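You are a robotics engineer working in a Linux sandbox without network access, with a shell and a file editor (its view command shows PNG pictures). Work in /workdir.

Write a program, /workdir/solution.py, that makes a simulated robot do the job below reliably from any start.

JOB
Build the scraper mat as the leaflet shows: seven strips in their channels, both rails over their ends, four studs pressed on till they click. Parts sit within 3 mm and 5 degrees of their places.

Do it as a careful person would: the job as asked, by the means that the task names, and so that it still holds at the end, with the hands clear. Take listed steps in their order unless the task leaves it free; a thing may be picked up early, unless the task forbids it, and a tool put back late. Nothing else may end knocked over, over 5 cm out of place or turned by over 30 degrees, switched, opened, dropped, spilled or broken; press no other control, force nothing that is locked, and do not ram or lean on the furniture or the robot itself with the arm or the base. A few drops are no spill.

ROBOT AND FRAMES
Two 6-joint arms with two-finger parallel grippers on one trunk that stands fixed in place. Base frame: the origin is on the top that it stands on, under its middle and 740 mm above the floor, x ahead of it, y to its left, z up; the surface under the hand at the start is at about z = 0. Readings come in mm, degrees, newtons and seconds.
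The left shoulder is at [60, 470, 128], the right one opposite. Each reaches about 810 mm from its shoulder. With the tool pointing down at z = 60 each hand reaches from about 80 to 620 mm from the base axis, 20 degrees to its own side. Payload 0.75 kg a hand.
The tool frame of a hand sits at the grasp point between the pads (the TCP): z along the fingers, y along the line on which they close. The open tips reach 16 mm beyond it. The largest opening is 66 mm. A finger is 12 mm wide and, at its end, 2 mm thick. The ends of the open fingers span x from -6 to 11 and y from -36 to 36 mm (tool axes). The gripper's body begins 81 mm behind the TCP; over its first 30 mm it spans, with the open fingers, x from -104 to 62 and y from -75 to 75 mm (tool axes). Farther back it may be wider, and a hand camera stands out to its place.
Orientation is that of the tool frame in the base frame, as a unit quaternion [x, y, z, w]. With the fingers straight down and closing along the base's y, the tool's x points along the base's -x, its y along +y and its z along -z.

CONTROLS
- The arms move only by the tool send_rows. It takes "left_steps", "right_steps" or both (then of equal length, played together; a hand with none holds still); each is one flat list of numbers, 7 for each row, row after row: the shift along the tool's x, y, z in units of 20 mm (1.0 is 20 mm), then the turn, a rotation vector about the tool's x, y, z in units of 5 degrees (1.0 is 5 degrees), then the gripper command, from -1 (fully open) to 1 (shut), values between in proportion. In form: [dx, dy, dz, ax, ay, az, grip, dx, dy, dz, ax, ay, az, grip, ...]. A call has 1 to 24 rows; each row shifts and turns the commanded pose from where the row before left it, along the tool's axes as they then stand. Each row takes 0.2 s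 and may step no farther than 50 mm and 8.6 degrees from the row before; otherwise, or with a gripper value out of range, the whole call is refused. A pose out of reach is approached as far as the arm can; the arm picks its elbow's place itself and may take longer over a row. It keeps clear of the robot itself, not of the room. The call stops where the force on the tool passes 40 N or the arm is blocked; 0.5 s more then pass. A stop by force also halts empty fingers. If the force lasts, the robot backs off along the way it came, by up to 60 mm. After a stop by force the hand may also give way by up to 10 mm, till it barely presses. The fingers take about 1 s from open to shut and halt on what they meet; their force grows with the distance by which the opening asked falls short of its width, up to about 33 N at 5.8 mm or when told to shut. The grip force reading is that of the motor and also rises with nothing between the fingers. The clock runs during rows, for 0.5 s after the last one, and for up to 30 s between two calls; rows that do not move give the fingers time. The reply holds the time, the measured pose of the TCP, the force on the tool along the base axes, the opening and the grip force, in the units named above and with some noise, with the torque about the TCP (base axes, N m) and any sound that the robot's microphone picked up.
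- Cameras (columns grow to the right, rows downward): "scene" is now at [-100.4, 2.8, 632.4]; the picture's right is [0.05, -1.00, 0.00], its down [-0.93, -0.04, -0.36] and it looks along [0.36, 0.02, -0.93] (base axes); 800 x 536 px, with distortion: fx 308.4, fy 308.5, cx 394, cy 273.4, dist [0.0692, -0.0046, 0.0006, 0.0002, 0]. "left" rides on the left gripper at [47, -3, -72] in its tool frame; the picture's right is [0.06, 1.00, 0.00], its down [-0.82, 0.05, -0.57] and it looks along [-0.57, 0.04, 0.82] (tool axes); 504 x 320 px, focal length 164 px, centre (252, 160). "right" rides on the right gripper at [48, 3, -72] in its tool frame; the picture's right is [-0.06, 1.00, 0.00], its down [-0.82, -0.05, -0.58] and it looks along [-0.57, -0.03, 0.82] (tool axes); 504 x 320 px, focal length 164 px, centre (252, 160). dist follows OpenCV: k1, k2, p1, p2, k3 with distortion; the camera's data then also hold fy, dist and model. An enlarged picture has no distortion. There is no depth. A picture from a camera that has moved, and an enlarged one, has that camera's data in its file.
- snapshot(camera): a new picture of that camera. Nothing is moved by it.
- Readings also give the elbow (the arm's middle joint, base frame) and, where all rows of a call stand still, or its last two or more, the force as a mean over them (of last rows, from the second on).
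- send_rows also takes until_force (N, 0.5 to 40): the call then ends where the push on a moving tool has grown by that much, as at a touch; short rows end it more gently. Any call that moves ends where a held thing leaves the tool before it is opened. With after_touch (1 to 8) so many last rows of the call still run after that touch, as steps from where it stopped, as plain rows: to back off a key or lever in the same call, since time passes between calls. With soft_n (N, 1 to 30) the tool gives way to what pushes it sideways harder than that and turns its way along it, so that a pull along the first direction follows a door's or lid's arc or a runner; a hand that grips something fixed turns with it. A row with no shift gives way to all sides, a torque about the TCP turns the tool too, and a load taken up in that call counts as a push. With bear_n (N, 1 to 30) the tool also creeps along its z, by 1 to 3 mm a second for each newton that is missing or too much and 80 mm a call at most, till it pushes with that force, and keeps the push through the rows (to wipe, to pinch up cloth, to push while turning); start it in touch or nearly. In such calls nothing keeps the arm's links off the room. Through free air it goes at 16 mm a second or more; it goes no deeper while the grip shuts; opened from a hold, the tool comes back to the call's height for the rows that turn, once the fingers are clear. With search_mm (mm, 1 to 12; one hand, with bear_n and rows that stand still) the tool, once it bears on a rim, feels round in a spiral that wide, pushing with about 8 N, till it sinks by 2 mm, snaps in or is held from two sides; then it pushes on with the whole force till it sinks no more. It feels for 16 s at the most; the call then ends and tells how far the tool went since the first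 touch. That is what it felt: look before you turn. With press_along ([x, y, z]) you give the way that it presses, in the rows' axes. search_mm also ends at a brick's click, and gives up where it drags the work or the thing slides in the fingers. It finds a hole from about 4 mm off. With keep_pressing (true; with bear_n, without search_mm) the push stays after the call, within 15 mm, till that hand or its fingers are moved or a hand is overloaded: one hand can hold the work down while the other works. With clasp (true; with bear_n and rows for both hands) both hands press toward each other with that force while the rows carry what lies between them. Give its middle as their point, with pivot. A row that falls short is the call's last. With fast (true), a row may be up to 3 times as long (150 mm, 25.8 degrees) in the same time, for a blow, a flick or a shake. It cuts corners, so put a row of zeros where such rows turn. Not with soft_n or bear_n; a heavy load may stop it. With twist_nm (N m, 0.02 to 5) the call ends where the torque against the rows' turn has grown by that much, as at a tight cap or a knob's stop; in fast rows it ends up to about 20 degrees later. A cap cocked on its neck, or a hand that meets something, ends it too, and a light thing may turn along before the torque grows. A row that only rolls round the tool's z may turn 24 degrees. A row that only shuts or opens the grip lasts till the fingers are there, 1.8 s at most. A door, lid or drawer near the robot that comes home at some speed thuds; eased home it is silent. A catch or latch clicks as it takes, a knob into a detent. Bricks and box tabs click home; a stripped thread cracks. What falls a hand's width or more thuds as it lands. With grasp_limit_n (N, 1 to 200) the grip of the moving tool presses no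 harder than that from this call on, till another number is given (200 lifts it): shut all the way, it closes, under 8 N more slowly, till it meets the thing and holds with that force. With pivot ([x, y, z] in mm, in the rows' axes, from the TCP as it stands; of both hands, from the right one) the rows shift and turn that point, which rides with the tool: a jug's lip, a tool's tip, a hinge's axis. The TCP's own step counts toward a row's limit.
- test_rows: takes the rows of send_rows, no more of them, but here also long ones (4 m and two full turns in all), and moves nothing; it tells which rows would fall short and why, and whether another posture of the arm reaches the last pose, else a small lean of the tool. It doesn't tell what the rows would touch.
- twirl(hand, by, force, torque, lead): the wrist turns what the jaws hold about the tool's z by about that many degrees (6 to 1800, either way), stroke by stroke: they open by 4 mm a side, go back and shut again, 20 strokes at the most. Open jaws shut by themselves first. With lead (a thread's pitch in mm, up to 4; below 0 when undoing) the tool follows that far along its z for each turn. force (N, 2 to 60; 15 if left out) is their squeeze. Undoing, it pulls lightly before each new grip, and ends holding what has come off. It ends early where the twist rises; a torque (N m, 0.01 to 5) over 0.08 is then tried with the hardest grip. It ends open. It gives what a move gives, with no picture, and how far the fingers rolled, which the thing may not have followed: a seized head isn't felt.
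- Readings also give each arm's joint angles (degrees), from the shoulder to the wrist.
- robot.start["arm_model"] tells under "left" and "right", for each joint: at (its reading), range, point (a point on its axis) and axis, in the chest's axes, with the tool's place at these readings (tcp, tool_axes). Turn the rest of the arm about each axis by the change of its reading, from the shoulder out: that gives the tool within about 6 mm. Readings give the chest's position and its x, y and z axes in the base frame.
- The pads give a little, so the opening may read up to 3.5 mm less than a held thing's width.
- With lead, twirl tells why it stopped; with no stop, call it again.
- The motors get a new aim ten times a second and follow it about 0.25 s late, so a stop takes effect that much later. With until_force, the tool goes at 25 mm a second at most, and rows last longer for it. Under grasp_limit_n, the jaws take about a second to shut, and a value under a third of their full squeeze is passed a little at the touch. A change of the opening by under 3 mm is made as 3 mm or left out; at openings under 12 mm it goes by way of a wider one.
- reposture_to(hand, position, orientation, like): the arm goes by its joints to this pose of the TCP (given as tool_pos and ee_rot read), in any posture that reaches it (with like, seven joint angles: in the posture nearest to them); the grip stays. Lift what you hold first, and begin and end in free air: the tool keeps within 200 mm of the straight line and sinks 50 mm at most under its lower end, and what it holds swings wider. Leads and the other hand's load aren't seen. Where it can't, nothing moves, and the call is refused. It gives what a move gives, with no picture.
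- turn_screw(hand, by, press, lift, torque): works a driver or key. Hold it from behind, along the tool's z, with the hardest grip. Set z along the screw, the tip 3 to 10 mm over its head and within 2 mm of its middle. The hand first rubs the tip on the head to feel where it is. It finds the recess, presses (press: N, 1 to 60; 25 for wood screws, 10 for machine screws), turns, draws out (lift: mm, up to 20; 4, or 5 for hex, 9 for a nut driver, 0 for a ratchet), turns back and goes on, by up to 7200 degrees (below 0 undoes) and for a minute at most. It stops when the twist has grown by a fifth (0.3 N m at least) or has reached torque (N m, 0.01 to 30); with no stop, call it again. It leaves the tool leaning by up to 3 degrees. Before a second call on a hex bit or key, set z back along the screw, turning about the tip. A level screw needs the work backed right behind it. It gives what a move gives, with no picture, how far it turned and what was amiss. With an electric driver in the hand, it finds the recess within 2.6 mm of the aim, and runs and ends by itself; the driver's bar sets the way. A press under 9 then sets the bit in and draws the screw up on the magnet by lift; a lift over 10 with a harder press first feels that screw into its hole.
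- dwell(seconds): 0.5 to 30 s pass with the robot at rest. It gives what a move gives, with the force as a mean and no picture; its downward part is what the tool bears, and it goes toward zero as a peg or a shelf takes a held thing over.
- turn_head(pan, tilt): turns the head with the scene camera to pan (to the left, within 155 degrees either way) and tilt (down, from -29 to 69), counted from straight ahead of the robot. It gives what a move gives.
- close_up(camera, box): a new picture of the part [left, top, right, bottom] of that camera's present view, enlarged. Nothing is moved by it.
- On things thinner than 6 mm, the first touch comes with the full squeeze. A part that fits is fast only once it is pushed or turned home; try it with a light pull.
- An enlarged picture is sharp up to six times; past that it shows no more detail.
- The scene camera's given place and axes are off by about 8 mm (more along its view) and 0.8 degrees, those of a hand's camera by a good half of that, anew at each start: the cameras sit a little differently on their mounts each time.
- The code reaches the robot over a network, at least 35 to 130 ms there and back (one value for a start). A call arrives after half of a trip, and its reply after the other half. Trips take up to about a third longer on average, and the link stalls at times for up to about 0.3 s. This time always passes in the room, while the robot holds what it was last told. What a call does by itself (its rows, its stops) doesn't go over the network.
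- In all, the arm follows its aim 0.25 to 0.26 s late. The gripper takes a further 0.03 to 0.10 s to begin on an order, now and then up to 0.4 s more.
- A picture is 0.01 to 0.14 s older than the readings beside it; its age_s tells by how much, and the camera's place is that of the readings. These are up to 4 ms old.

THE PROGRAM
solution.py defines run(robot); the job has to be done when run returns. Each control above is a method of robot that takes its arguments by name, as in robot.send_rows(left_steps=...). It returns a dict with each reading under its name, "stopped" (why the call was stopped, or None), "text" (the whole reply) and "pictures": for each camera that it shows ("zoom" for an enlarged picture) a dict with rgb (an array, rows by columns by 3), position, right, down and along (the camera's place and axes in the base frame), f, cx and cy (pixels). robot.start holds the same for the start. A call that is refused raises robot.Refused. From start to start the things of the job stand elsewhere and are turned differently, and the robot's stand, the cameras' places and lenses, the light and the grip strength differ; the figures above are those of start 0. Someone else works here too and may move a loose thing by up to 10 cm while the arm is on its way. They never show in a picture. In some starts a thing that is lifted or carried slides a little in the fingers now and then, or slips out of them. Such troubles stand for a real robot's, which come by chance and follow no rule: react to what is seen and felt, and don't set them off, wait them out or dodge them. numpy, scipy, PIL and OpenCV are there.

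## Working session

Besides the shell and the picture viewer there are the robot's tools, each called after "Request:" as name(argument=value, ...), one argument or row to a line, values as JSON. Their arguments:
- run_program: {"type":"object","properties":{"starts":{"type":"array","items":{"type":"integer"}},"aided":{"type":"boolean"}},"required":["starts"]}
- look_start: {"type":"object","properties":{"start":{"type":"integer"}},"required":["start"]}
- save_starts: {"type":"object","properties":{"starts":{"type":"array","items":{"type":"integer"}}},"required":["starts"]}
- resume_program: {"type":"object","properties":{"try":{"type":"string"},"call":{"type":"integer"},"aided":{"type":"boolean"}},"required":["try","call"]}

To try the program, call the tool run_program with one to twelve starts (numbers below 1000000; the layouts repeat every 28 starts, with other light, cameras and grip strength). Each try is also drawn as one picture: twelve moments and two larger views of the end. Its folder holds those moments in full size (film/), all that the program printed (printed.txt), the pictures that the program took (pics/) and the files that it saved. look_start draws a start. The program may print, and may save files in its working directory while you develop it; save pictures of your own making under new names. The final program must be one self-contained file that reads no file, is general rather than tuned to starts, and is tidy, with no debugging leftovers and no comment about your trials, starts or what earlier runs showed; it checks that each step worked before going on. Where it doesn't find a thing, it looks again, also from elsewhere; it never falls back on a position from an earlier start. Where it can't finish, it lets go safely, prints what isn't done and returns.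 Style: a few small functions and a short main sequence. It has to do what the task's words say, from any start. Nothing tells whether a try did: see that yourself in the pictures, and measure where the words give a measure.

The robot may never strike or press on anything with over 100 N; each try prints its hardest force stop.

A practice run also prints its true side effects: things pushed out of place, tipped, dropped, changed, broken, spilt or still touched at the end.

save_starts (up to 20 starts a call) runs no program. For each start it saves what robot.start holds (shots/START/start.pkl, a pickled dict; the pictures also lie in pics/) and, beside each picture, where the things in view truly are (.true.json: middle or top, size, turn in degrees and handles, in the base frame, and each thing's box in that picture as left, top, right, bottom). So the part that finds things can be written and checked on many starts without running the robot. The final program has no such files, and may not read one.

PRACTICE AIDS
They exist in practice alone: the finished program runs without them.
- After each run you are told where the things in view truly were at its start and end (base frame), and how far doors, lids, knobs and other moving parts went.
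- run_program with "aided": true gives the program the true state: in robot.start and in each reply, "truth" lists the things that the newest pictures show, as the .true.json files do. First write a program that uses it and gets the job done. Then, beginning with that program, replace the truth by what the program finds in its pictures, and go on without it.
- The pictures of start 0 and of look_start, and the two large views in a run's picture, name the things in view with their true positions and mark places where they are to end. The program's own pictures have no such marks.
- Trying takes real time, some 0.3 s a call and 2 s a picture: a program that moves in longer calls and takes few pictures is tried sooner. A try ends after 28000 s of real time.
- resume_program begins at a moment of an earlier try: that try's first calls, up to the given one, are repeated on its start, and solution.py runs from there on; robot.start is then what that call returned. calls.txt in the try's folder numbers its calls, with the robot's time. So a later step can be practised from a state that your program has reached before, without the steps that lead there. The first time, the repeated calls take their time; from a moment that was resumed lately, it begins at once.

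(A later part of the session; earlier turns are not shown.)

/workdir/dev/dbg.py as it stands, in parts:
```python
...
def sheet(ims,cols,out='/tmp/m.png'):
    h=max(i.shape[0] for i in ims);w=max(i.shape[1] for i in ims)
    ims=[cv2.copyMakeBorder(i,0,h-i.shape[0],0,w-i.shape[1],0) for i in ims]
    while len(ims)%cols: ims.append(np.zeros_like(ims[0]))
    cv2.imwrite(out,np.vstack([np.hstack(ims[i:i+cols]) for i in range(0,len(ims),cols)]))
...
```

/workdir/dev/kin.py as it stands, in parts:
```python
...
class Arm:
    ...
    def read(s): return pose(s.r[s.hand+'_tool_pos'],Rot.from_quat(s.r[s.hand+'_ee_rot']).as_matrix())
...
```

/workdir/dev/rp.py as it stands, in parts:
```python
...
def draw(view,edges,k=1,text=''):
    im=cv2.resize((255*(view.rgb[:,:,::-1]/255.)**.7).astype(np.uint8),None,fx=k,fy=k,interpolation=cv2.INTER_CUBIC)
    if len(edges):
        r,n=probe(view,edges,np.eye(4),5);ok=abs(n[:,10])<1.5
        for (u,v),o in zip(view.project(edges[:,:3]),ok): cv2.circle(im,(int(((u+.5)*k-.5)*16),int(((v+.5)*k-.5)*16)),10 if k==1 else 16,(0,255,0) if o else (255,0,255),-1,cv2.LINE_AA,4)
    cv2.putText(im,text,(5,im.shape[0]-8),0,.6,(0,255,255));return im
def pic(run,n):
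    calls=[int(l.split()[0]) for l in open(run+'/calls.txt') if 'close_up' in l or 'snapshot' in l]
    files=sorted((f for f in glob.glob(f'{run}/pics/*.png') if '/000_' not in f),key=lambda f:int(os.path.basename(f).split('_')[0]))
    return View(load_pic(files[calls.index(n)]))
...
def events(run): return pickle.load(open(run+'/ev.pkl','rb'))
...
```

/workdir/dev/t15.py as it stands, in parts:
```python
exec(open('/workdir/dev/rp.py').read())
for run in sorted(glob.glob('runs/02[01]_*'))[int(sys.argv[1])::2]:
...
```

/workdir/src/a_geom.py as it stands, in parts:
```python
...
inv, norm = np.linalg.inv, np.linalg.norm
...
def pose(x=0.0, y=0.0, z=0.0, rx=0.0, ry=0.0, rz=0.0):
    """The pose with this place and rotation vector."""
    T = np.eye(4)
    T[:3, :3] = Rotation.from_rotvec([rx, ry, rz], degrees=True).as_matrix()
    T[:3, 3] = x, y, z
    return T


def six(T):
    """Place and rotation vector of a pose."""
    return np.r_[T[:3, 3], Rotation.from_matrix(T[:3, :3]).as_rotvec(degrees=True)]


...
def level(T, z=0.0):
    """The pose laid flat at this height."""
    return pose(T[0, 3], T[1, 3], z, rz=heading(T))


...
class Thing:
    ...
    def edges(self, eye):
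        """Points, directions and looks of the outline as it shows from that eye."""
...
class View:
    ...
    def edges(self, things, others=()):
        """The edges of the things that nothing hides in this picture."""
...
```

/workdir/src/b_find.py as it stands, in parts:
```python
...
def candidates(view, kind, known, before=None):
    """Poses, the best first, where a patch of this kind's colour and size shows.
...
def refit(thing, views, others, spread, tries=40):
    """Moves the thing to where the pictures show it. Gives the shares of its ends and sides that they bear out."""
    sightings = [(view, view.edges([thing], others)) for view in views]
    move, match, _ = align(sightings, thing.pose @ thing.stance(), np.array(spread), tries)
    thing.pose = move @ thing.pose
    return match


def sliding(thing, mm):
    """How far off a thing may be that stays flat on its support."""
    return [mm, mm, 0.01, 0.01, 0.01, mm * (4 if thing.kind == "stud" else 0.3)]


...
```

```bash
cd /workdir && cat src/e_job.py dev/hook.py dev/rp.py
```

```text
# ---------------------------------------------------------------- the job

COUNTS = {"leaflet": 1, "green": 1, "red": 2, "brush": 2, "grey": 2, "rail": 2, "stud": 4}
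ATTEMPTS = 20       # moves for one step, counting those that hand a part over or set it upright
PECKS = [pose(x, y) for x, y in ((0, 0), (0, 0), (1, 0), (-0.5, 0.9), (-0.5, -0.9))]


@dataclass(eq=False)
class Step:
    """A part and its place on the bed."""
    kind: str
    place: np.ndarray
    done: bool = False
    clicked: bool = False
    coaxed: int = 0


def layers():
    """The leaflet's steps: the strips from the middle outward, the rails, the studs."""
    return ([Step(STRIPS[abs(k)], pose(0, PITCH * k, CHANNEL_FLOOR)) for k in (0, 1, -1, 2, -2, 3, -3)],
            [Step("rail", pose(x, 0, BED_TOP, rz=90)) for x in (PIN_X, -PIN_X)],
            [Step("stud", pose(x, y, RAIL_TOP + 1)) for x, y in PINS])


class Scene:
    """What is known of the table."""

    def __init__(self, robot):
        self.head, self.stand = Head(robot), Thing("robot", pose())
        self.fitted, self.loose = {}, []
        self.handled = self.before = None       # the part last taken, and the table before this step
        for pan, tilt in ((0, 60), (0, 50), (20, 60), (-20, 60)):
            self.head.turn(pan, tilt)
            self.bed = self.head.find_bed()
            if self.bed:
                return
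        raise Trouble("the bed isn't to be seen")

    @property
    def mat(self):
        return [self.bed, *self.fitted.values()]

    @property
    def things(self):
        return self.mat + self.loose + [self.stand]

    def marks(self, arm):
        """What the hand can take its bearings from."""
        return self.mat + [t for t in self.loose if t.kind in SIZES and t is not arm.held and not t.askew_in]

    def put_bed(self, place):
        self.bed.pose = place
        for step, part in self.fitted.items():
            part.pose = place @ step.place

    def follow_bed(self, arm=None, within=2):
        """The bed isn't fixed: finds it again near its place. Gives the picture, and whether that shows it."""
        view, seen = self.head.close_up(self.bed), Thing("bed", self.bed.pose)
        view.solids = arm.solids() if arm else []
        shown = refit(seen, [view], self.things, sliding(seen, within), 20 * within).mean() > 0.6
        if shown:
            self.put_bed(seen.pose)
        return view, shown

    def view_bed(self):
        """A picture of the bed, wherever it now is."""
        view, shown = self.follow_bed()
        for place in [] if shown else [self.bed.pose] + candidates(self.head.view(), "bed", []):
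            if not shown:
                self.put_bed(place)
                view, shown = self.follow_bed(within=8)[0], self.follow_bed()[1]
        if not shown:
            raise Trouble("the bed isn't to be seen")
        return view

    def shows_in_place(self, step):
        """Whether the step's part sits in its place; it then belongs to the mat."""
        self.fitted.pop(step, None)
        self.loose = besides(self.handled, self.loose)
        square = [thing for thing in self.loose if not thing.askew_in]
        view, part = self.view_bed(), Thing(step.kind, self.bed.pose @ step.place)
        if lies_there(part, view, self.mat + square, 2.5):
            self.fitted[step], self.loose, self.handled, self.before = part, square, None, None
        elif self.missing(step.kind) and refit(part, [view], self.things, tumbling(part, 3)).min() > 0.85:
            self.loose.append(Thing(step.kind, part.pose, view))
        return step in self.fitted

    def missing(self, kind):
        return COUNTS[kind] - sum(thing.kind == kind for thing in self.things)

    def find(self, kind, view, closer, before=None):
        if self.missing(kind):
            places = candidates(view, kind, self.things, before)
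            if before and self.handled:
                places.insert(1, level(self.handled.pose))
            self.loose += search(view, places, closer, kind, self.missing(kind), self.things)

    def survey(self, wanted):
        """Checks where the loose things lie, and searches for the missing ones."""
        whole = self.head.view()
        self.before = self.before or whole
        self.loose = [thing for thing in self.loose if lies_there(thing, whole, self.things, 3)]
        for kind in COUNTS:
            if kind != wanted or not self.handled:
                self.find(kind, whole, self.head.close_up)
        self.find(wanted, whole, self.head.close_up, self.before)


def park(scene, arms):
    for arm in arms:
        if not arm.parked():
            arm.travel(arm.home, scene.things)


def look_round(scene, arms, kind):
    """Searches from elsewhere: with each hand's camera, and past the arms while they stand differently."""
    missing = scene.missing(kind)
    for arm in arms:
        side = np.sign(arm.shoulder[1])
        for x, y, turn in ((340, 150, -20), (420, 430, 10), (260, 620, 60), (190, 230, -100)):
            hand = pose(x, side * y, 130, rz=side * turn) @ DOWN
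            if scene.missing(kind) == missing and clearance(apply(hand, BODY), scene.things).min() > 25:
                arm.travel(hand, scene.things)
                scene.find(kind, scene.head.view(), scene.head.close_up, scene.before)
                with suppress(Trouble):
                    view = arm.look(scene.marks(arm), scene.things)
                    scene.find(kind, view, lambda thing: view, view)
        park(scene, arms)


def aim_at(scene, arm, thing):
    """Finds the hand's place, and that of the thing under it."""
    view = arm.look(scene.marks(arm) + [thing] * bool(thing.askew_in), scene.things)
    views, spread = ([view, thing.askew_in], tumbling(thing, 3)) if thing.askew_in else ([view], sliding(thing, 2))
    match = refit(thing, views, scene.things, spread)
    if match.mean() < 0.8:
        _, share, seen = recognise(view, thing.kind, level(thing.pose @ thing.stance()), besides(thing, scene.things))
        if share > 0.9 and norm(six(inv(thing.pose) @ seen.pose)[3:]) < 25:
            thing.pose, match = seen.pose, (share, share)
        elif share > 0.9 and abs(seen.quarters()) != abs(thing.quarters()):
            thing.pose, thing.askew_in = seen.pose, seen.askew_in
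            raise Trouble("it lies another way up")
    if match[1] < 0.5:
        raise Trouble("it is no longer there")


def pick(scene, carry):
    arm, thing, approach = carry.arm, carry.thing, carry.approach
    between = width(thing.kind, carry.hold)
    room = finger_room(thing.pose @ approach, between + 11, besides(thing, scene.things))
    arm.opening = between + 11 + np.clip(room - 4, 0, 10)
    arm.travel(pose(z=62) @ thing.pose @ approach, scene.things)
    aim_at(scene, arm, thing)
    arm.reach(pose(z=9) @ thing.pose @ approach @ pose(z=-8), 2.5)
    aim_at(scene, arm, thing)
    scene.handled = thing
    arm.reach(thing.pose @ approach, 1.5, 5)
    arm.take(thing, carry.hold, between)


def put_down(scene, arm, spot):
    arm.travel(RAISED @ spot @ inv(arm.grip), scene.things)
    with suppress(Trouble):
        arm.watch_part(arm.look(scene.marks(arm), scene.things), scene.head.close_up(arm.held), scene.things)
    arm.reach(pose(z=8) @ spot @ inv(arm.grip), 3, 10)
    arm.move(pose(z=-2) @ spot @ inv(arm.grip), step=4)
    arm.let_go()


def sight(scene, arm, bed_hidden=False):
    """Measures afresh where the bed, the hand and the part in it are."""
    above, _ = scene.follow_bed(arm)
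    arm.watch_part(arm.view() if bed_hidden else arm.look(scene.mat, scene.things), above, scene.things)


def lay_strip(scene, arm, place, turn):
    """Sets one corner into the channel, slides it against the walls, lays the strip flat and eases it back."""
    side = np.sign(arm.shoulder[1])

    def at(end, wall, depth, pitch, roll):
        corner = pose(115.8 - end, side * (12.6 - wall), BED_TOP - CHANNEL_FLOOR - depth)
        tilted = corner @ pose(ry=pitch) @ pose(rx=-side * roll) @ pose(-115, -side * 12, 0)
        return scene.bed.pose @ place @ tilted @ turn @ inv(arm.grip)

    arm.reach(at(6, 5, -10, 3, 12), 2, 10)
    sight(scene, arm)
    arm.reach(at(6, 5, -6, 3, 12), 1.2)
    for stage in ((6, 5, 7.5, 3, 12), (-3, 5, 8, 3, 12), (-3, 5, 7, 0, 12), (-2, -2.5, 7, 0, 12),
                  (-1, -1.5, 8, 0, 0), (3.5, 0, 8, 0, 0)):
        arm.move(at(*stage), step=4)


def thread_on(scene, arm, place, turn):
    """Lowers a rail or a stud over the pins; where it comes to stand on them, lifts it and aims again."""
    def at(height, shift=pose()):
        return pose(z=height - place[2, 3]) @ scene.bed.pose @ place @ shift @ turn @ inv(arm.grip)

    for shift in PECKS:
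        arm.reach(at(PIN_TOP + 10), 2, 6)
        for within in (1, 0.8):
            sight(scene, arm, arm.held.kind == "rail")
            arm.reach(at(PIN_TOP + 3, shift), within)
        arm.move(at(PIN_TOP - 3, shift), step=2)
        arm.move(at(18, shift), step=3)
        if arm.held.pose[2, 3] < 23.2 and norm((arm.held.pose - scene.bed.pose @ place)[:2, 3]) < 2.7:
            return
    raise Trouble("it doesn't go over the pins")


def fit(scene, carry, step):
    """Carries a part to its place on the bed and fits it there."""
    arm, turn = carry.arm, inv(scene.bed.pose @ step.place) @ carry.goal
    inward = 0.4 * (scene.bed.pose[:2, 3] - carry.goal[:2, 3]) * (step.kind == "rail")      # for a good view
    arm.travel(pose(*inward) @ RAISED @ carry.goal @ inv(arm.grip), scene.things)
    sight(scene, arm)
    arm.clicked = False
    (lay_strip if step.kind in STRIPS else thread_on)(scene, arm, step.place, turn)
    arm.let_go()
    step.clicked = arm.clicked


def press(scene, planner, step):
    """Presses a stud with the shut fingertips, harder and harder, till it clicks."""
    stud = scene.fitted[step]
    carry = planner.next_carry([stud], stud.pose)
    arm, hand = carry.arm, carry.goal @ carry.hold
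    lean = hand[:2, 2]
    corner = lean * (8 + 4 / max(0.2, norm(lean)))      # leaning tips touch with their rear corner, and give way
    tips = pose(*(stud.pose - hand)[:2, 3] + corner, PIN_TOP + 7 - hand[2, 3]) @ hand
    arm.opening, arm.clicked = 0, False
    arm.travel(pose(z=40) @ tips, scene.things)
    for height in (14, 6):
        arm.look(scene.mat, scene.things)
        arm.reach(pose(z=height) @ tips, height / 6, 10)
    try:
        arm.move(pose(z=-5) @ tips, step=2)
        base = arm.joints
        for newtons in range(10, 44, 3):
            if not arm.clicked:
                arm.push(base, newtons)
        arm.push(base, 0)
    finally:
        step.clicked = arm.clicked
    arm.rise()


def raised_end(rail, place):
    """Where one end of a rail still stands on its pin while the other has gone down, if it does."""
    ends = [place @ pose(x) for x in (PIN_Y, -PIN_Y)]
    holes = apply(rail.pose, [(PIN_Y, 0, 0), (-PIN_Y, 0, 0)])
    low, high = sorted(((holes[norm(holes - end[:3, 3], axis=1).argmin()] - end[:3, 3], end) for end in ends),
                       key=lambda pair: pair[0][2])
    if low[0][2] < 8 and norm(low[0][:2]) < 5 and norm(high[0][:2]) < 8:
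        return high[1]


def coax_rail(scene, planner, rail, end):
    """Rocks the raised end of a rail between the open fingers, till it drops over its pin."""
    raised = Thing("rail", pose(z=PIN_TOP - BED_TOP - 1) @ end)
    carry = planner.carry(raised, raised.pose[None], without=rail)
    if not carry.arm:
        raise Trouble("no arm reaches it")
    arm, cage = carry.arm, raised.pose @ carry.hold
    arm.opening, scene.handled = 44, rail
    arm.travel(RAISED @ cage, scene.things)
    arm.look(scene.mat + [rail], scene.things)
    arm.reach(cage, 1.5, 5)
    arm.move(*[cage @ pose(y=y) for y in (10, -10, 0)], step=1.5)
    arm.rise()


def bring(scene, arms, step, attempt):
    """Brings a part one move nearer to its place; one that has fallen comes first."""
    scene.survey(step.kind)
    if scene.missing(step.kind) and (scene.handled or not any(t.kind == step.kind for t in scene.loose)):
        look_round(scene, arms, step.kind)
    parts = [thing for thing in scene.loose if thing.kind == step.kind]
    parts = [part for part in parts if part.askew_in or part.quarters()][:1] or parts
    if not parts:
        raise Trouble("it isn't to be found")
    planner, place = Planner(arms, scene.things, attempt), scene.bed.pose @ step.place
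    end = raised_end(parts[0], place) if step.kind == "rail" else None
    if end is not None and step.coaxed < 2:
        step.coaxed += 1
        return coax_rail(scene, planner, parts[0], end)
    carry, step.coaxed = planner.next_carry(parts, place), 0
    pick(scene, carry)
    if norm(carry.goal[:3, 3] - place[:3, 3]) < 1:
        fit(scene, carry, step)
    else:
        put_down(scene, carry.arm, carry.goal)


def recover(scene, arm):
    """After a mishap: lifts the hand, and lays a part that it still holds back where it came from, or else down."""
    for attempt in range(4):
        with suppress(Trouble):
            if arm.held and (attempt > 1 or arm.gap < 3):
                arm.let_go()
            arm.withdraw()
            if arm.held:
                put_down(scene, arm, arm.source)
            return


def advance(scene, arms, step, attempt):
    """Makes the step's next move; true once the scene camera shows it done, and a stud has been heard to click."""
    park(scene, arms)
    if step.kind == "stud" and step.clicked:
        scene.fitted[step] = Thing("stud", scene.bed.pose @ step.place)
        return True
    if not scene.shows_in_place(step):
        bring(scene, arms, step, attempt)
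    elif step.kind == "stud":
        press(scene, Planner(arms, scene.things, attempt), step)
    else:
        return True
    return False


def do_step(scene, arms, step):
    """Goes on with a step, through mishaps, till it is done; gives whether it is."""
    step.done = False
    for attempt in range(ATTEMPTS):
        try:
            step.done = advance(scene, arms, step, attempt)
        except Trouble as trouble:
            print(f"{step.kind}: {trouble}")
            for arm in arms:
                if not arm.parked():
                    recover(scene, arm)
        if step.done:
            return True
    park(scene, arms)
    return False


def run(robot):
    arms = [Arm(robot, side) for side in ("left", "right")]
    strips, rails, studs = layers()
    try:
        for arm in arms:
            arm.find_fingers()
        scene = Scene(robot)
        twice = 2 * strips + 2 * rails      # the second round checks each layer before it is covered
        if all(do_step(scene, arms, step) for step in twice):
            for step in studs:
                do_step(scene, arms, step)
    except Trouble as trouble:
        print(trouble)
    left = [step.kind for step in strips + rails + studs if not step.done]
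    print("Not done: " + ", ".join(left) if left else "The mat is built.")


# ======================= development only
import pickle,time as _t,json as _j
np.set_printoptions(precision=1,suppress=True,linewidth=220)
LOG=[];NPIC=[0];CALL=[0]
def say(*a):
    with open('log.txt','a') as f: print(f'[{CALL[0]}]',*a,file=f)
class Rec:
    def __init__(s,robot): s.robot=robot;s.start=robot.start;s.Refused=robot.Refused
    def __getattr__(s,n):
        def f(**k):
            try: r=getattr(s.robot,n)(**k)
            except Exception as e: say('REFUSED',n,e);raise
            CALL[0]+=1
            if r.get('stopped'): say('STOPPED',r['stopped'])
            for l in r.get('text','').split('\n'):
                if l.strip() and 'joints allow' not in l and 'stops so far' not in l and not l.startswith(('left_','right_','clock','chest','head pan')) and n in('send_rows','dwell','reposture_to'): say('TEXT',l[:300])
            return r
        return f
_vi=View.__init__
def _v(s,*a,**k): _vi(s,*a,**k);s.call=CALL[0]
View.__init__=_v
def trace(name,show,after=None):
    f=globals()[name]
    def g(*a,**k):
        say(name.upper(),*show(*a))
        try: r=f(*a,**k)
        except Trouble as t: say('TROUBLE in',name,t);raise
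        if after: say(name.upper(),'->',*after(r,*a))
        return r
    globals()[name]=g
def onbed(sc,t): return six(inv(sc.bed.pose)@t.pose)
def tt(t): return (t.kind,six(t.pose@t.stance()),'q%d'%t.quarters(),'askew' if t.askew_in else '')
trace('pick',lambda sc,c:(c.arm.side,*tt(c.thing),'cost %.1f'%c.cost,'hold',six(inv(c.thing.stance())@c.approach@DOWN),'goal',six(c.goal)),lambda r,sc,c:(six(c.hold@c.arm.grip),))
trace('sight',lambda *a:(),lambda r,sc,arm,*a:(onbed(sc,arm.held),'grip',six(DOWN@arm.grip)))
trace('put_down',lambda sc,arm,spot:(six(spot),))
trace('lay_strip',lambda *a:(),lambda r,sc,arm,*a:(onbed(sc,arm.held),))
trace('thread_on',lambda *a:(),lambda r,sc,arm,*a:(onbed(sc,arm.held),))
trace('press',lambda *a:(),lambda r,sc,p,st:(st.clicked,))
trace('coax_rail',lambda sc,arms,rail,end:(onbed(sc,rail),end[:3,3]))
trace('recover',lambda *a:())
trace('look_round',lambda *a:(a[2],))
trace('bring',lambda sc,arms,st,n:(st.kind,n))
trace('do_step',lambda sc,arms,st:(st.kind,st.place[:2,3]),lambda r,*a:('ok' if r else 'FAILED',))
_ff=Arm.find_fingers
def _f(s):
    m=s.mount;r=_ff(s);say('FINGERS',s.side,r,six(m@inv(s.mount)));return r
Arm.find_fingers=_f
_push=Arm.push
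def _p(s,base,n):
    try: _push(s,base,n)
    finally: say('PUSH',n,np.array(s.readings[s.side+'_force']),s.hand()[:3,3],'CLICK'*s.clicked)
Arm.push=_p
_sip=Scene.shows_in_place
def _si(s,step):
    h=s.handled;r=_sip(s,step);say('SEATED' if h or r else 'empty',step.kind,r);return r
Scene.shows_in_place=_si
_send=Arm.send
def _s(s,rows,**k):
    try: _send(s,rows,**k)
    finally:
        LOG.append(dict(side=s.side,call=CALL[0],plan=s.plan,q=s.joints,cmd=s.plan-s.sag+s.slack*PLAY,slack=s.slack,F=s.readings[s.side+'_force'],M=s.readings[s.side+'_torque'],rates=s.tool(s.joints,True),hand=s.hand(),held=s.held and s.held.kind))
        d=s.hand()@inv(s.hand(s.plan))
        say(' ',s.side[0],len(rows),'at',s.hand()[:3,3],'off',s.hand()[:3,3]-s.hand(s.plan)[:3,3],six(d)[3:],'dq',np.array2string(s.joints-s.plan,precision=2),'F',np.array(s.readings[s.side+'_force']),'gap',s.gap,s.readings[s.side+'_gripper_force'],'t',s.readings['clock'])
Arm.send=_s
_learn=Arm.learn
def _l(s,view,edges,pivot,rates,tries):
    h=s.hand();g=s.grip;m=_learn(s,view,edges,pivot,rates,tries)
    say('  learn',s.side[0],tries,'match %.2f %.2f'%tuple(m),len(edges),'shift',s.hand()[:3,3]-h[:3,3],np.array2string(six(s.hand()@inv(h))[3:],precision=2),'' if not s.held else six(inv(g)@s.grip))
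    return m
Arm.learn=_l
EV=[]
def th(ts): return [(t.kind,t.pose.copy()) for t in ts]
def state(s): return dict(side=s.side,q=s.joints,gap=s.gap,mount=s.mount,error=s.error.copy(),doubt=s.doubt.copy(),grip=s.grip,held=s.held and th([s.held])[0],call=CALL[0])
_look=Arm.look
def _lk(s,marks,others):
    EV.append(dict(state(s),what='look',marks=th(marks),others=th([t for t in others if t not in marks and t is not s.held])));return _look(s,marks,others)
Arm.look=_lk
_watch=Arm.watch_part
def _w(s,view,above,others):
    EV.append(dict(state(s),what='watch',above=above.pose,others=th([t for t in others if t is not s.held])));return _watch(s,view,above,others)
Arm.watch_part=_w
_refit=refit;QUIET=[0]
def refit(thing,views,others,spread,tries=40):
    T=thing.pose;m=_refit(thing,views,others,spread,tries)
    if QUIET[0]: return m
    say('  refit',thing.kind,'match %.2f %.2f'%tuple(m),'moved',np.array2string(six(inv(T)@thing.pose),precision=2),'at',six(thing.pose))
    EV.append(dict(what='refit',call=CALL[0],kind=thing.kind,pose=T,views=[(v.call,v.pose,v.solids) for v in views],others=th([t for t in others if t is not thing]),spread=spread,tries=tries))
    return m
_rec=recognise
def recognise(view,kind,place,known):
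    QUIET[0]=1;r=_rec(view,kind,place,known);QUIET[0]=0
    say('  recognise',kind,six(place)[[0,1,5]],'-> %.1f %.2f'%r[:2],*(tt(r[2]) if r[2] else ()))
    EV.append(dict(what='recognise',call=CALL[0],kind=kind,place=place,view=(view.call,view.pose,view.solids),others=th(known),found=r[2] and r[2].pose))
    return r
_cand=candidates
def candidates(view,kind,known,before=None):
    r=_cand(view,kind,known,before)
    EV.append(dict(what='candidates',call=CALL[0],kind=kind,view=(view.call,view.pose,view.solids),before=before and (before.call,before.pose),others=th(known),found=r))
    return r
_run=run
def run(robot):
    try: _run(Rec(robot))
    finally: pickle.dump(LOG,open('log.pkl','wb'));pickle.dump(EV,open('ev.pkl','wb'))
import sys;sys.path.insert(0,'/workdir/dev')
from dbg import *
exec(''.join(open(f'/workdir/src/{n}.py').read() for n in('a_geom','b_find','c_arm')))
COL=[(255,0,255),(0,255,255),(255,80,0),(255,80,0),(255,0,0),(0,255,0),(0,0,255),(0,160,255)]
def draw(view,edges,k=1,text=''):
    im=cv2.resize((255*(view.rgb[:,:,::-1]/255.)**.7).astype(np.uint8),None,fx=k,fy=k,interpolation=cv2.INTER_CUBIC)
    if len(edges):
        r,n=probe(view,edges,np.eye(4),5);ok=abs(n[:,10])<1.5
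        for (u,v),o in zip(view.project(edges[:,:3]),ok): cv2.circle(im,(int(((u+.5)*k-.5)*16),int(((v+.5)*k-.5)*16)),10 if k==1 else 16,(0,255,0) if o else (255,0,255),-1,cv2.LINE_AA,4)
    cv2.putText(im,text,(5,im.shape[0]-8),0,.6,(0,255,255));return im
def pic(run,n):
    calls=[int(l.split()[0]) for l in open(run+'/calls.txt') if 'close_up' in l or 'snapshot' in l]
    files=sorted((f for f in glob.glob(f'{run}/pics/*.png') if '/000_' not in f),key=lambda f:int(os.path.basename(f).split('_')[0]))
    return View(load_pic(files[calls.index(n)]))
def things(l): return [Thing(*t[:2]) for t in l]
class R: pass
def arm_at(run,ev):
    s=int(run.split('start')[1].strip('/'))%28
    r=R();r.start=pickle.load(open(f'/workdir/shots/{s}/start.pkl','rb'));a=Arm(r,ev['side'])
    a.readings=dict(a.readings);q=np.zeros(7);q[JOINTS]=ev['q'];a.readings[a.side+'_joint angles']=q;a.readings[a.side+'_finger_gap']=ev['gap']
    a.mount,a.error,a.doubt,a.grip=ev['mount'],ev['error'].copy(),ev['doubt'].copy(),ev['grip'];a.held=ev["held"] and Thing(*ev["held"][:2])
    return a
def events(run): return pickle.load(open(run+'/ev.pkl','rb'))
def show_look(run,call,k=2):
    ev=[e for e in events(run) if e['what']=='look' and e['call']==call-1][0];a=arm_at(run,ev);v=pic(run,call);a.view=lambda:a.attach(v)
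    marks=things(ev['marks']);others=marks+things(ev['others'])+([a.held] if a.held else [])
    try: a.look(marks,others)
    except Trouble: pass
    return draw(v,v.edges(marks,others),k,f'look {call}')
def show_bed(run,call,k=1):
    ev=[e for e in events(run) if e['what']=='watch' and e['call']==call+1][0];a=arm_at(run,ev);v=pic(run,call);v.pose=ev['above'];v.solids=a.solids()
    ts=things(ev['others']);mat=[t for t in ts if t.pose[2,3]>1 or t.kind=='bed']
    return draw(v,v.edges(mat,ts+[a.held]),k,f'bed {call}')
def show_refit(run,call,kind,k=1,n=0,which=0,crop=True):
    ev=[e for e in events(run) if e['what']=='refit' and e['kind']==kind and e['call']==call][n]
    vs=[]
    for c,p,s in ev['views']: v=pic(run,c);v.pose=p;v.solids=s;vs.append(v)
    t=Thing(kind,ev['pose']);others=things(ev['others']);m=refit(t,vs,others,ev['spread'],ev['tries'])
    v=vs[which];e=v.edges([t],others);im=draw(v,e,k)
    if crop and len(e):
        uv=v.project(e[:,:3])*k;a=np.maximum(uv.min(0)-40*k,0).astype(int);b=(uv.max(0)+40*k).astype(int);im=im[a[1]:b[1],a[0]:b[0]].copy()
    cv2.putText(im,f'{run[-3:]} {call} %.2f %.2f'%tuple(m),(5,18),0,.6,(0,255,255));return im
```

```bash
cd /workdir && ls runs | wc -l && ls runs/022_start231 && head -30 runs/022_start231/calls.txt && cat runs/022_start231/log.txt | head -40 && cat dev/dbg.py && df -h /workdir | tail -1
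```

```text
114
calls.txt
ev.pkl
film
film.png
log.pkl
log.txt
pics
printed.txt
solution.py
1 1.9 s reposture_to
2 2.7 s send_rows
3 2.9 s close_up
4 4.1 s send_rows
5 4.2 s close_up
6 5.5 s send_rows
7 5.6 s close_up
8 7.5 s reposture_to
9 8.3 s send_rows
10 8.4 s close_up
11 9.7 s send_rows
12 9.8 s close_up
13 11.1 s send_rows
14 11.2 s close_up
15 12.5 s turn_head
16 12.6 s snapshot
17 12.8 s close_up
18 13.2 s close_up
19 13.5 s close_up
20 13.8 s close_up
21 14.2 s close_up
22 14.5 s close_up
23 15.9 s turn_head
24 16.0 s snapshot
25 16.2 s close_up
26 16.6 s close_up
27 16.9 s close_up
28 17.3 s close_up
29 17.6 s close_up
30 17.9 s close_up
[2]   l 1 at [302.2 468.7 279.1] off [ 0.1  0.9 -0.5] [-0.  -0.   0.1] dq [-0.2  0.   0.1  0.  -0.1 -0.1] F [ 8.9 -1.9  6.9] gap 66.0 0.0 t 2.7
[4]   l 1 at [301.2 469.  279. ] off [-0.9  1.2 -0.7] [ 0.1 -0.   0. ] dq [-0.2 -0.2  0.3 -0.1 -0.1 -0.2] F [ 9.1 -1.5  6.8] gap 38.0 0.0 t 4.1
[6]   l 1 at [300.8 469.  279. ] off [-1.3  1.2 -0.7] [0.1 0.1 0. ] dq [-0.2 -0.2  0.3 -0.1  0.  -0.2] F [ 0.8  0.2 -3.3] gap 14.0 0.1 t 5.5
[7] FINGERS left None [-0.9 -4.8  3.6  0.2  0.1  0.8]
[9]   r 1 at [ 303.1 -469.6  278.2] off [-0.5 -0.4 -0.1] [-0.   0.  -0.1] dq [-0.1 -0.1  0.1  0.   0.   0. ] F [10.4  0.4  5.6] gap 66.0 0.0 t 8.3
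[11]   r 1 at [ 302.6 -470.1  278.1] off [-1.1 -1.  -0.2] [ 0.2  0.  -0.3] dq [-0.4 -0.2  0.2  0.2  0.  -0.1] F [9.4 0.8 6.4] gap 38.0 0.1 t 9.7
[13]   r 1 at [ 301.9 -469.6  278.5] off [-1.7 -0.5  0.3] [ 0.1  0.  -0.1] dq [-0.2 -0.3  0.2  0.1  0.1 -0.1] F [9.6 0.4 4.6] gap 14.0 0.1 t 11.1
[14] FINGERS right None [ 0.6  1.9 -1.8 -0.3 -0.4  0. ]
[18]   refit bed match 0.86 0.42 moved [-5.42 15.32 -0.   -0.    0.   -0.02] at [342.6 115.3  -0.   -0.    0.   -0. ]
[18]   refit bed match 0.85 0.47 moved [-2.99  1.84  4.67  0.    0.69  0.03] at [339.6 117.2   4.7   0.    0.7   0. ]
[19]   refit bed match 0.75 0.46 moved [-1.48 -2.13 -0.   -0.    0.    0.01] at [342.5 157.9  -0.   -0.    0.    0. ]
[19]   refit bed match 0.78 0.60 moved [-3.31 -6.06 13.42 -0.27 -0.34 -0.17] at [339.2 151.8  13.4  -0.3  -0.3  -0.2]
[20]   refit bed match 0.64 0.41 moved [-5.45 15.42  0.   -0.   -0.   -0.07] at [342.6   3.4   0.   -0.   -0.   -0.1]
[20]   refit bed match 0.59 0.52 moved [ 3.57  4.95  6.69 -0.12  0.05  0.03] at [346.1   8.4   6.7  -0.1   0.1  -0. ]
[21]   refit bed match 0.09 0.29 moved [ 1.59  0.49 -0.    0.   -0.   -0.45] at [  17.5 -516.8   -0.     0.    -0.   -45.4]
[21]   refit bed match 0.17 0.27 moved [3.59 3.96 7.55 0.12 0.13 0.28] at [  22.8 -516.6    7.5    0.2    0.1  -45.2]
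[22]   refit bed match 0.19 0.21 moved [ 3.7  -5.75 -0.   -0.   -0.   -0.27] at [ 30.9 489.2  -0.   -0.    0.  -42.3]
[22]   refit bed match 0.19 0.20 moved [-1.46  0.28 -5.39 -0.46  0.18 -0.49] at [ 30.  490.4  -5.4  -0.4   0.3 -42.8]
[26]   refit bed match 0.84 0.43 moved [ 0.82 16.59 -0.    0.    0.   -0.11] at [336.8 116.6  -0.    0.    0.   -0.1]
[26]   refit bed match 0.96 0.51 moved [-3.7  -0.91 11.53 -0.09 -1.33 -0.01] at [333.1 115.7  11.5  -0.1  -1.3  -0.1]
[27]   refit bed match 0.74 0.47 moved [ 0.93 -4.92 -0.    0.    0.   -0.18] at [336.9 155.1  -0.    0.    0.   -0.2]
[27]   refit bed match 0.87 0.56 moved [-4.58 -3.14 12.95 -0.28 -1.08 -0.06] at [332.3 152.   12.9  -0.3  -1.1  -0.2]
[28]   refit bed match 0.63 0.40 moved [-3.42 14.98 -0.   -0.    0.   -0.19] at [336.6   3.   -0.   -0.    0.   -0.2]
[28]   refit bed match 0.67 0.53 moved [ 0.42  4.95 -1.14 -0.42  0.18 -0.12] at [337.    7.9  -1.1  -0.4   0.2  -0.3]
[29]   refit bed match 0.12 0.24 moved [-0.02 -4.7   0.    0.    0.    0.61] at [  96.2 -524.7    0.     0.     0.     3.6]
[29]   refit bed match 0.18 0.23 moved [-1.86 -3.75  6.04  0.26 -0.08  0.03] at [  94.6 -528.6    6.     0.3   -0.1    3.6]
[30]   refit bed match 0.11 0.18 moved [ 2.04  0.88 -0.   -0.    0.    0.77] at [ 90.1 500.8  -0.   -0.    0.   -2.2]
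[30]   refit bed match 0.13 0.19 moved [ 0.86 -4.83 -5.02  0.09 -0.15  0.03] at [ 90.8 495.9  -5.    0.1  -0.1  -2.2]
[31]   refit bed match 0.19 0.19 moved [-4.45  1.61 -0.    0.    0.   -0.39] at [ 39.3 467.7  -0.    0.    0.   23.6]
[31]   refit bed match 0.19 0.22 moved [-2.61  6.16  3.82 -0.02  0.11 -0.15] at [ 34.4 472.3   3.8  -0.    0.1  23.5]
[35]   refit bed match 0.85 0.40 moved [-4.12 15.96  0.   -0.   -0.   -0.03] at [343.9 112.    0.   -0.   -0.   -0. ]
[35]   refit bed match 0.85 0.52 moved [-1.57  2.65  2.56 -0.15  0.16 -0.1 ] at [342.3 114.6   2.6  -0.2   0.2  -0.1]
[36]   refit bed match 0.77 0.47 moved [-0.09 -4.67  0.   -0.   -0.   -0.03] at [343.9 151.3   0.   -0.   -0.   -0. ]
[36]   refit bed match 0.88 0.56 moved [-6.08 -5.06 15.1  -0.45 -1.26 -0.26] at [337.8 146.3  15.1  -0.4  -1.3  -0.3]
[37]   refit bed match 0.61 0.39 moved [-4.11 18.62  0.    0.   -0.   -0.02] at [343.9  -1.4   0.    0.   -0.   -0. ]
[37]   refit bed match 0.65 0.59 moved [ 5.82  2.64 -8.49 -0.61 -1.49 -0.16] at [349.7   1.3  -8.5  -0.6  -1.5  -0.2]
[38]   refit bed match 0.15 0.22 moved [ 6.23  3.13 -0.   -0.    0.   -0.47] at [ 38.7 490.2  -0.    0.    0.  -42.5]
[38]   refit bed match 0.15 0.22 moved [-0.19  0.6  -1.31  0.07  0.11 -0.1 ] at [ 39.  490.7  -1.3   0.1   0.1 -42.6]
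[42]   refit bed match 0.86 0.38 moved [-0.93 16.29 -0.   -0.    0.   -0.04] at [343.1 120.3  -0.   -0.    0.   -0. ]
[42]   refit bed match 0.96 0.49 moved [-4.75 -0.72 12.69 -0.06 -1.18  0.01] at [338.3 119.6  12.7  -0.1  -1.2  -0. ]
import sys,pickle,json,glob,os
import numpy as np,cv2
np.set_printoptions(precision=2,suppress=True,linewidth=200)
def overlay(view,edges,k=1,W=None,gam=.7,text=''):
    im=cv2.resize((255*(view.rgb[:,:,::-1]/255.)**gam).astype(np.uint8),None,fx=k,fy=k,interpolation=cv2.INTER_CUBIC)
    P=edges[:,:3] if W is None else edges[:,:3]@W[:3,:3].T+W[:3,3]
    for (u,v),l in zip(view.project(P),edges[:,6]):
        if abs(u)<3000 and abs(v)<3000: cv2.circle(im,(int(((u+.5)*k-.5)*16),int(((v+.5)*k-.5)*16)),9 if k==1 else 14,[(255,0,255),(0,255,255),(255,80,0)][int(l)],-1,cv2.LINE_AA,4)
    cv2.putText(im,text,(5,im.shape[0]-8),0,.5,(0,255,0));return im
def sheet(ims,cols,out='/tmp/m.png'):
    h=max(i.shape[0] for i in ims);w=max(i.shape[1] for i in ims)
    ims=[cv2.copyMakeBorder(i,0,h-i.shape[0],0,w-i.shape[1],0) for i in ims]
    while len(ims)%cols: ims.append(np.zeros_like(ims[0]))
    cv2.imwrite(out,np.vstack([np.hstack(ims[i:i+cols]) for i in range(0,len(ims),cols)]))
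KIND={'grey felt strip':'grey','black brush strip':'brush','red felt strip':'red','green felt strip':'green','locking rail':'rail','yellow press stud':'stud','rubber mat bed':'bed'}
def truth_list(s):
    th={}
    for c in ['scene','left','right']:
        for t in json.load(open(f'/workdir/shots/{s%28}/pics/000_{c}.true.json'))['things']: th[(t['name'],tuple(t['centre']))]=t
    out=[(KIND[t['name']],t['centre'][0],t['centre'][1],t['yaw']+(0 if 'rail' in t['name'] else 90)) for t in th.values() if t['name'] in KIND]
    if not any(o[0]=='bed' for o in out): out.append(('bed',345,0,0))
    return out
def load_pic(f):
    d=json.load(open(f.replace('.png','.json')));d={k:(np.array(v) if isinstance(v,list) else v) for k,v in d.items()};d['rgb']=cv2.imread(f)[:,:,::-1];return d
/dev/vda        252G  8.8G   73G  11% /
```

```bash
cd /workdir && cat > dev/t16.py <<'EOF'
exec(open('/workdir/dev/rp.py').read())
run='runs/022_start231'
v=pic(run,18)
ims=[]
for y in (100,103):
    bed=Thing('bed',pose(343,y,0))
    m=refit(bed,[v],[],sliding(bed,1.5),20);print(m,six(bed.pose))
    m=refit(bed,[v],[],[2,2,3,.5,.5,.5],20);print(m,six(bed.pose))
ims.append(draw(v,v.edges([bed],[]),1))
ims.append(draw(v,np.zeros((0,7)),1))
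sheet(ims,2)
EOF
python3 dev/t16.py
```

```text
[0.85 0.23] [342.58 101.06  -0.    -0.     0.    -0.04]
[0.8  0.82] [335.83  99.93  18.79   0.03   0.45  -0.01]
[0.85 0.21] [342.58 102.32  -0.    -0.     0.    -0.02]
[0.8  0.81] [335.96  99.98  18.59   0.04   0.43  -0.01]
```

View /tmp/m.png

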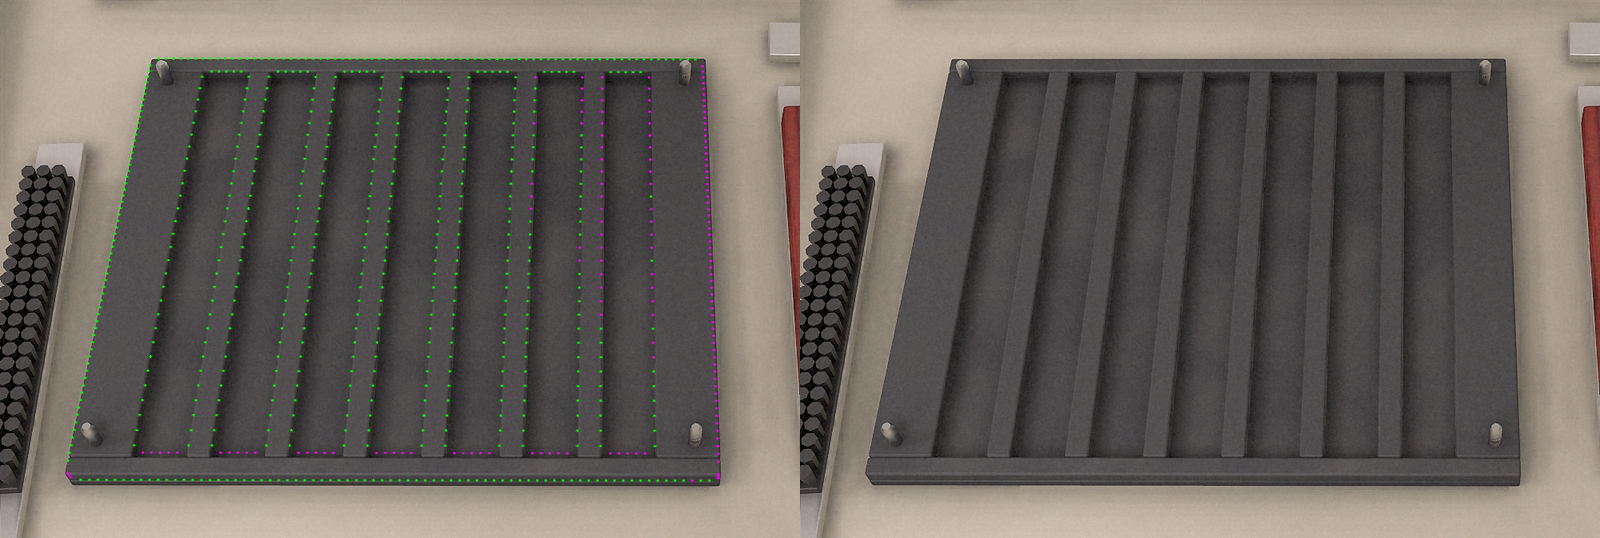

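```bash
cd /workdir && cat > dev/t17.py <<'EOF'
exec(open('/workdir/dev/rp.py').read())
import time
runs=sorted(glob.glob('runs/02[012]_start*'))[int(sys.argv[1])::int(sys.argv[2])]
rng=np.random.default_rng(1)
def method_old(bed,view):
    refit(bed,[view],[],sliding(bed,6),100)
    for _ in range(2):
        m=refit(bed,[view],[],[5,5,8,.8,.8,.8])
        view.pose=level(bed.pose)@inv(bed.pose)@view.pose;bed.pose=level(bed.pose)
    return m
def method_new(bed,view):
    for spread,tries in (([8,8,20,.5,.5,1.5],200),([5,5,8,.8,.8,.8],40),([5,5,8,.8,.8,.8],40)):
        m=refit(bed,[view],[],spread,tries)
        view.pose=level(bed.pose)@inv(bed.pose)@view.pose;bed.pose=level(bed.pose)
    return m
for run in runs:
    ev=[e for e in events(run) if e['what']=='candidates'][0]
    if ev['call']!=17: print(run,'call',ev['call']);continue
    out=[]
    for extra in (0,-25,25):
        whole,view=pic(run,17),pic(run,18)
        err=pose(0,0,extra)
        whole.pose=whole.given@err;view.pose=view.given@err
        place=candidates(whole,'bed',[])[0]
        for f in (method_old,method_new):
            view.pose=view.given@err;bed=Thing('bed',place);t=time.time();m=f(bed,view)
            out.append('%.2f'%m.min())
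        out.append('%5.1f |'%(inv(view.given)@view.pose)[2,3])
    print(run[5:],*out,flush=True)
EOF
(python3 dev/t17.py 0 2 > /tmp/a.txt &  python3 dev/t17.py 1 2 > /tmp/b.txt; wait); cat /tmp/a.txt /tmp/b.txt | sort
```

```text
020_start170 1.00 1.00   4.1 | 0.45 1.00  -2.2 | 1.00 1.00  10.3 |
020_start171 1.00 1.00   1.4 | 0.49 1.00  -4.8 | 1.00 1.00   7.6 |
020_start173 1.00 1.00  -7.0 | 1.00 1.00 -13.2 | 0.60 1.00  -0.7 |
020_start174 1.00 1.00   6.8 | 0.79 1.00   0.5 | 1.00 1.00  13.0 |
020_start175 0.99 0.99  -1.7 | 0.99 0.99  -8.0 | 0.99 0.99   4.6 |
020_start176 1.00 1.00  -2.9 | 0.48 1.00  -9.2 | 1.00 1.00   3.4 |
020_start177 1.00 1.00   4.6 | 0.55 1.00  -1.7 | 1.00 1.00  10.8 |
020_start180 1.00 1.00  -0.0 | 1.00 1.00  -6.2 | 1.00 1.00   6.2 |
020_start181 1.00 1.00  -1.2 | 0.51 1.00  -7.4 | 1.00 1.00   5.1 |
020_start183 1.00 1.00   8.0 | 1.00 1.00   1.8 | 1.00 1.00  14.2 |
020_start190 1.00 1.00 -12.1 | 1.00 1.00 -18.3 | 0.42 1.00  -5.8 |
020_start193 1.00 1.00   6.4 | 0.39 1.00   0.2 | 1.00 1.00  12.6 |
021_start184 1.00 1.00  -7.4 | 1.00 1.00 -13.6 | 0.43 1.00  -1.1 |
021_start185 0.53 1.00  16.0 | 0.46 1.00   9.8 | 1.00 1.00  22.3 |
021_start186 1.00 1.00  -4.6 | 1.00 1.00 -10.9 | 1.00 1.00   1.7 |
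021_start188 1.00 1.00 -12.6 | 1.00 1.00 -18.9 | 0.34 1.00  -6.4 |
021_start189 1.00 1.00   6.5 | 0.41 1.00   0.3 | 1.00 1.00  12.7 |
021_start192 1.00 1.00   6.5 | 0.48 1.00   0.2 | 1.00 1.00  12.7 |
021_start194 1.00 1.00 -12.8 | 1.00 1.00 -19.0 | 1.00 1.00  -6.5 |
021_start196 1.00 1.00  -0.1 | 0.46 1.00  -6.3 | 1.00 1.00   6.1 |
021_start197 0.99 0.99 -12.8 | 0.99 0.99 -19.0 | 0.35 0.99  -6.5 |
021_start200 1.00 1.00  -6.8 | 1.00 1.00 -13.1 | 1.00 1.00  -0.5 |
021_start209 1.00 1.00 -11.2 | 1.00 1.00 -17.5 | 1.00 1.00  -4.9 |
021_start223 1.00 1.00   5.9 | 1.00 1.00  -0.4 | 1.00 1.00  12.1 |
022_start224 1.00 1.00  10.3 | 0.39 1.00   4.0 | 1.00 1.00  16.5 |
022_start226 1.00 1.00   2.0 | 0.49 1.00  -4.3 | 1.00 1.00   8.2 |
022_start227 1.00 1.00  -2.4 | 0.51 1.00  -8.6 | 1.00 1.00   3.9 |
022_start231 0.48 1.00  20.1 | 0.44 1.00  13.8 | 1.00 1.00  26.3 |
022_start233 1.00 1.00  -6.0 | 1.00 1.00 -12.3 | 0.52 1.00   0.3 |
022_start235 0.99 0.99  -1.7 | 0.99 0.99  -8.0 | 0.82 0.99   4.5 |
022_start238 1.00 1.00   4.4 | 0.42 1.00  -1.8 | 1.00 1.00  10.7 |
022_start240 1.00 1.00  -9.3 | 1.00 1.00 -15.6 | 0.35 1.00  -3.1 |
022_start243 0.99 0.99  -5.5 | 0.99 0.99 -11.7 | 0.99 0.99   0.7 |
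022_start244 1.00 1.00 -15.6 | 1.00 1.00 -21.9 | 1.00 1.00  -9.4 |
022_start247 0.98 0.98  -3.7 | 0.99 0.98  -9.9 | 0.98 0.98   2.5 |
022_start249 1.00 1.00   3.3 | 0.48 1.00  -2.9 | 1.00 1.00   9.5 |
```

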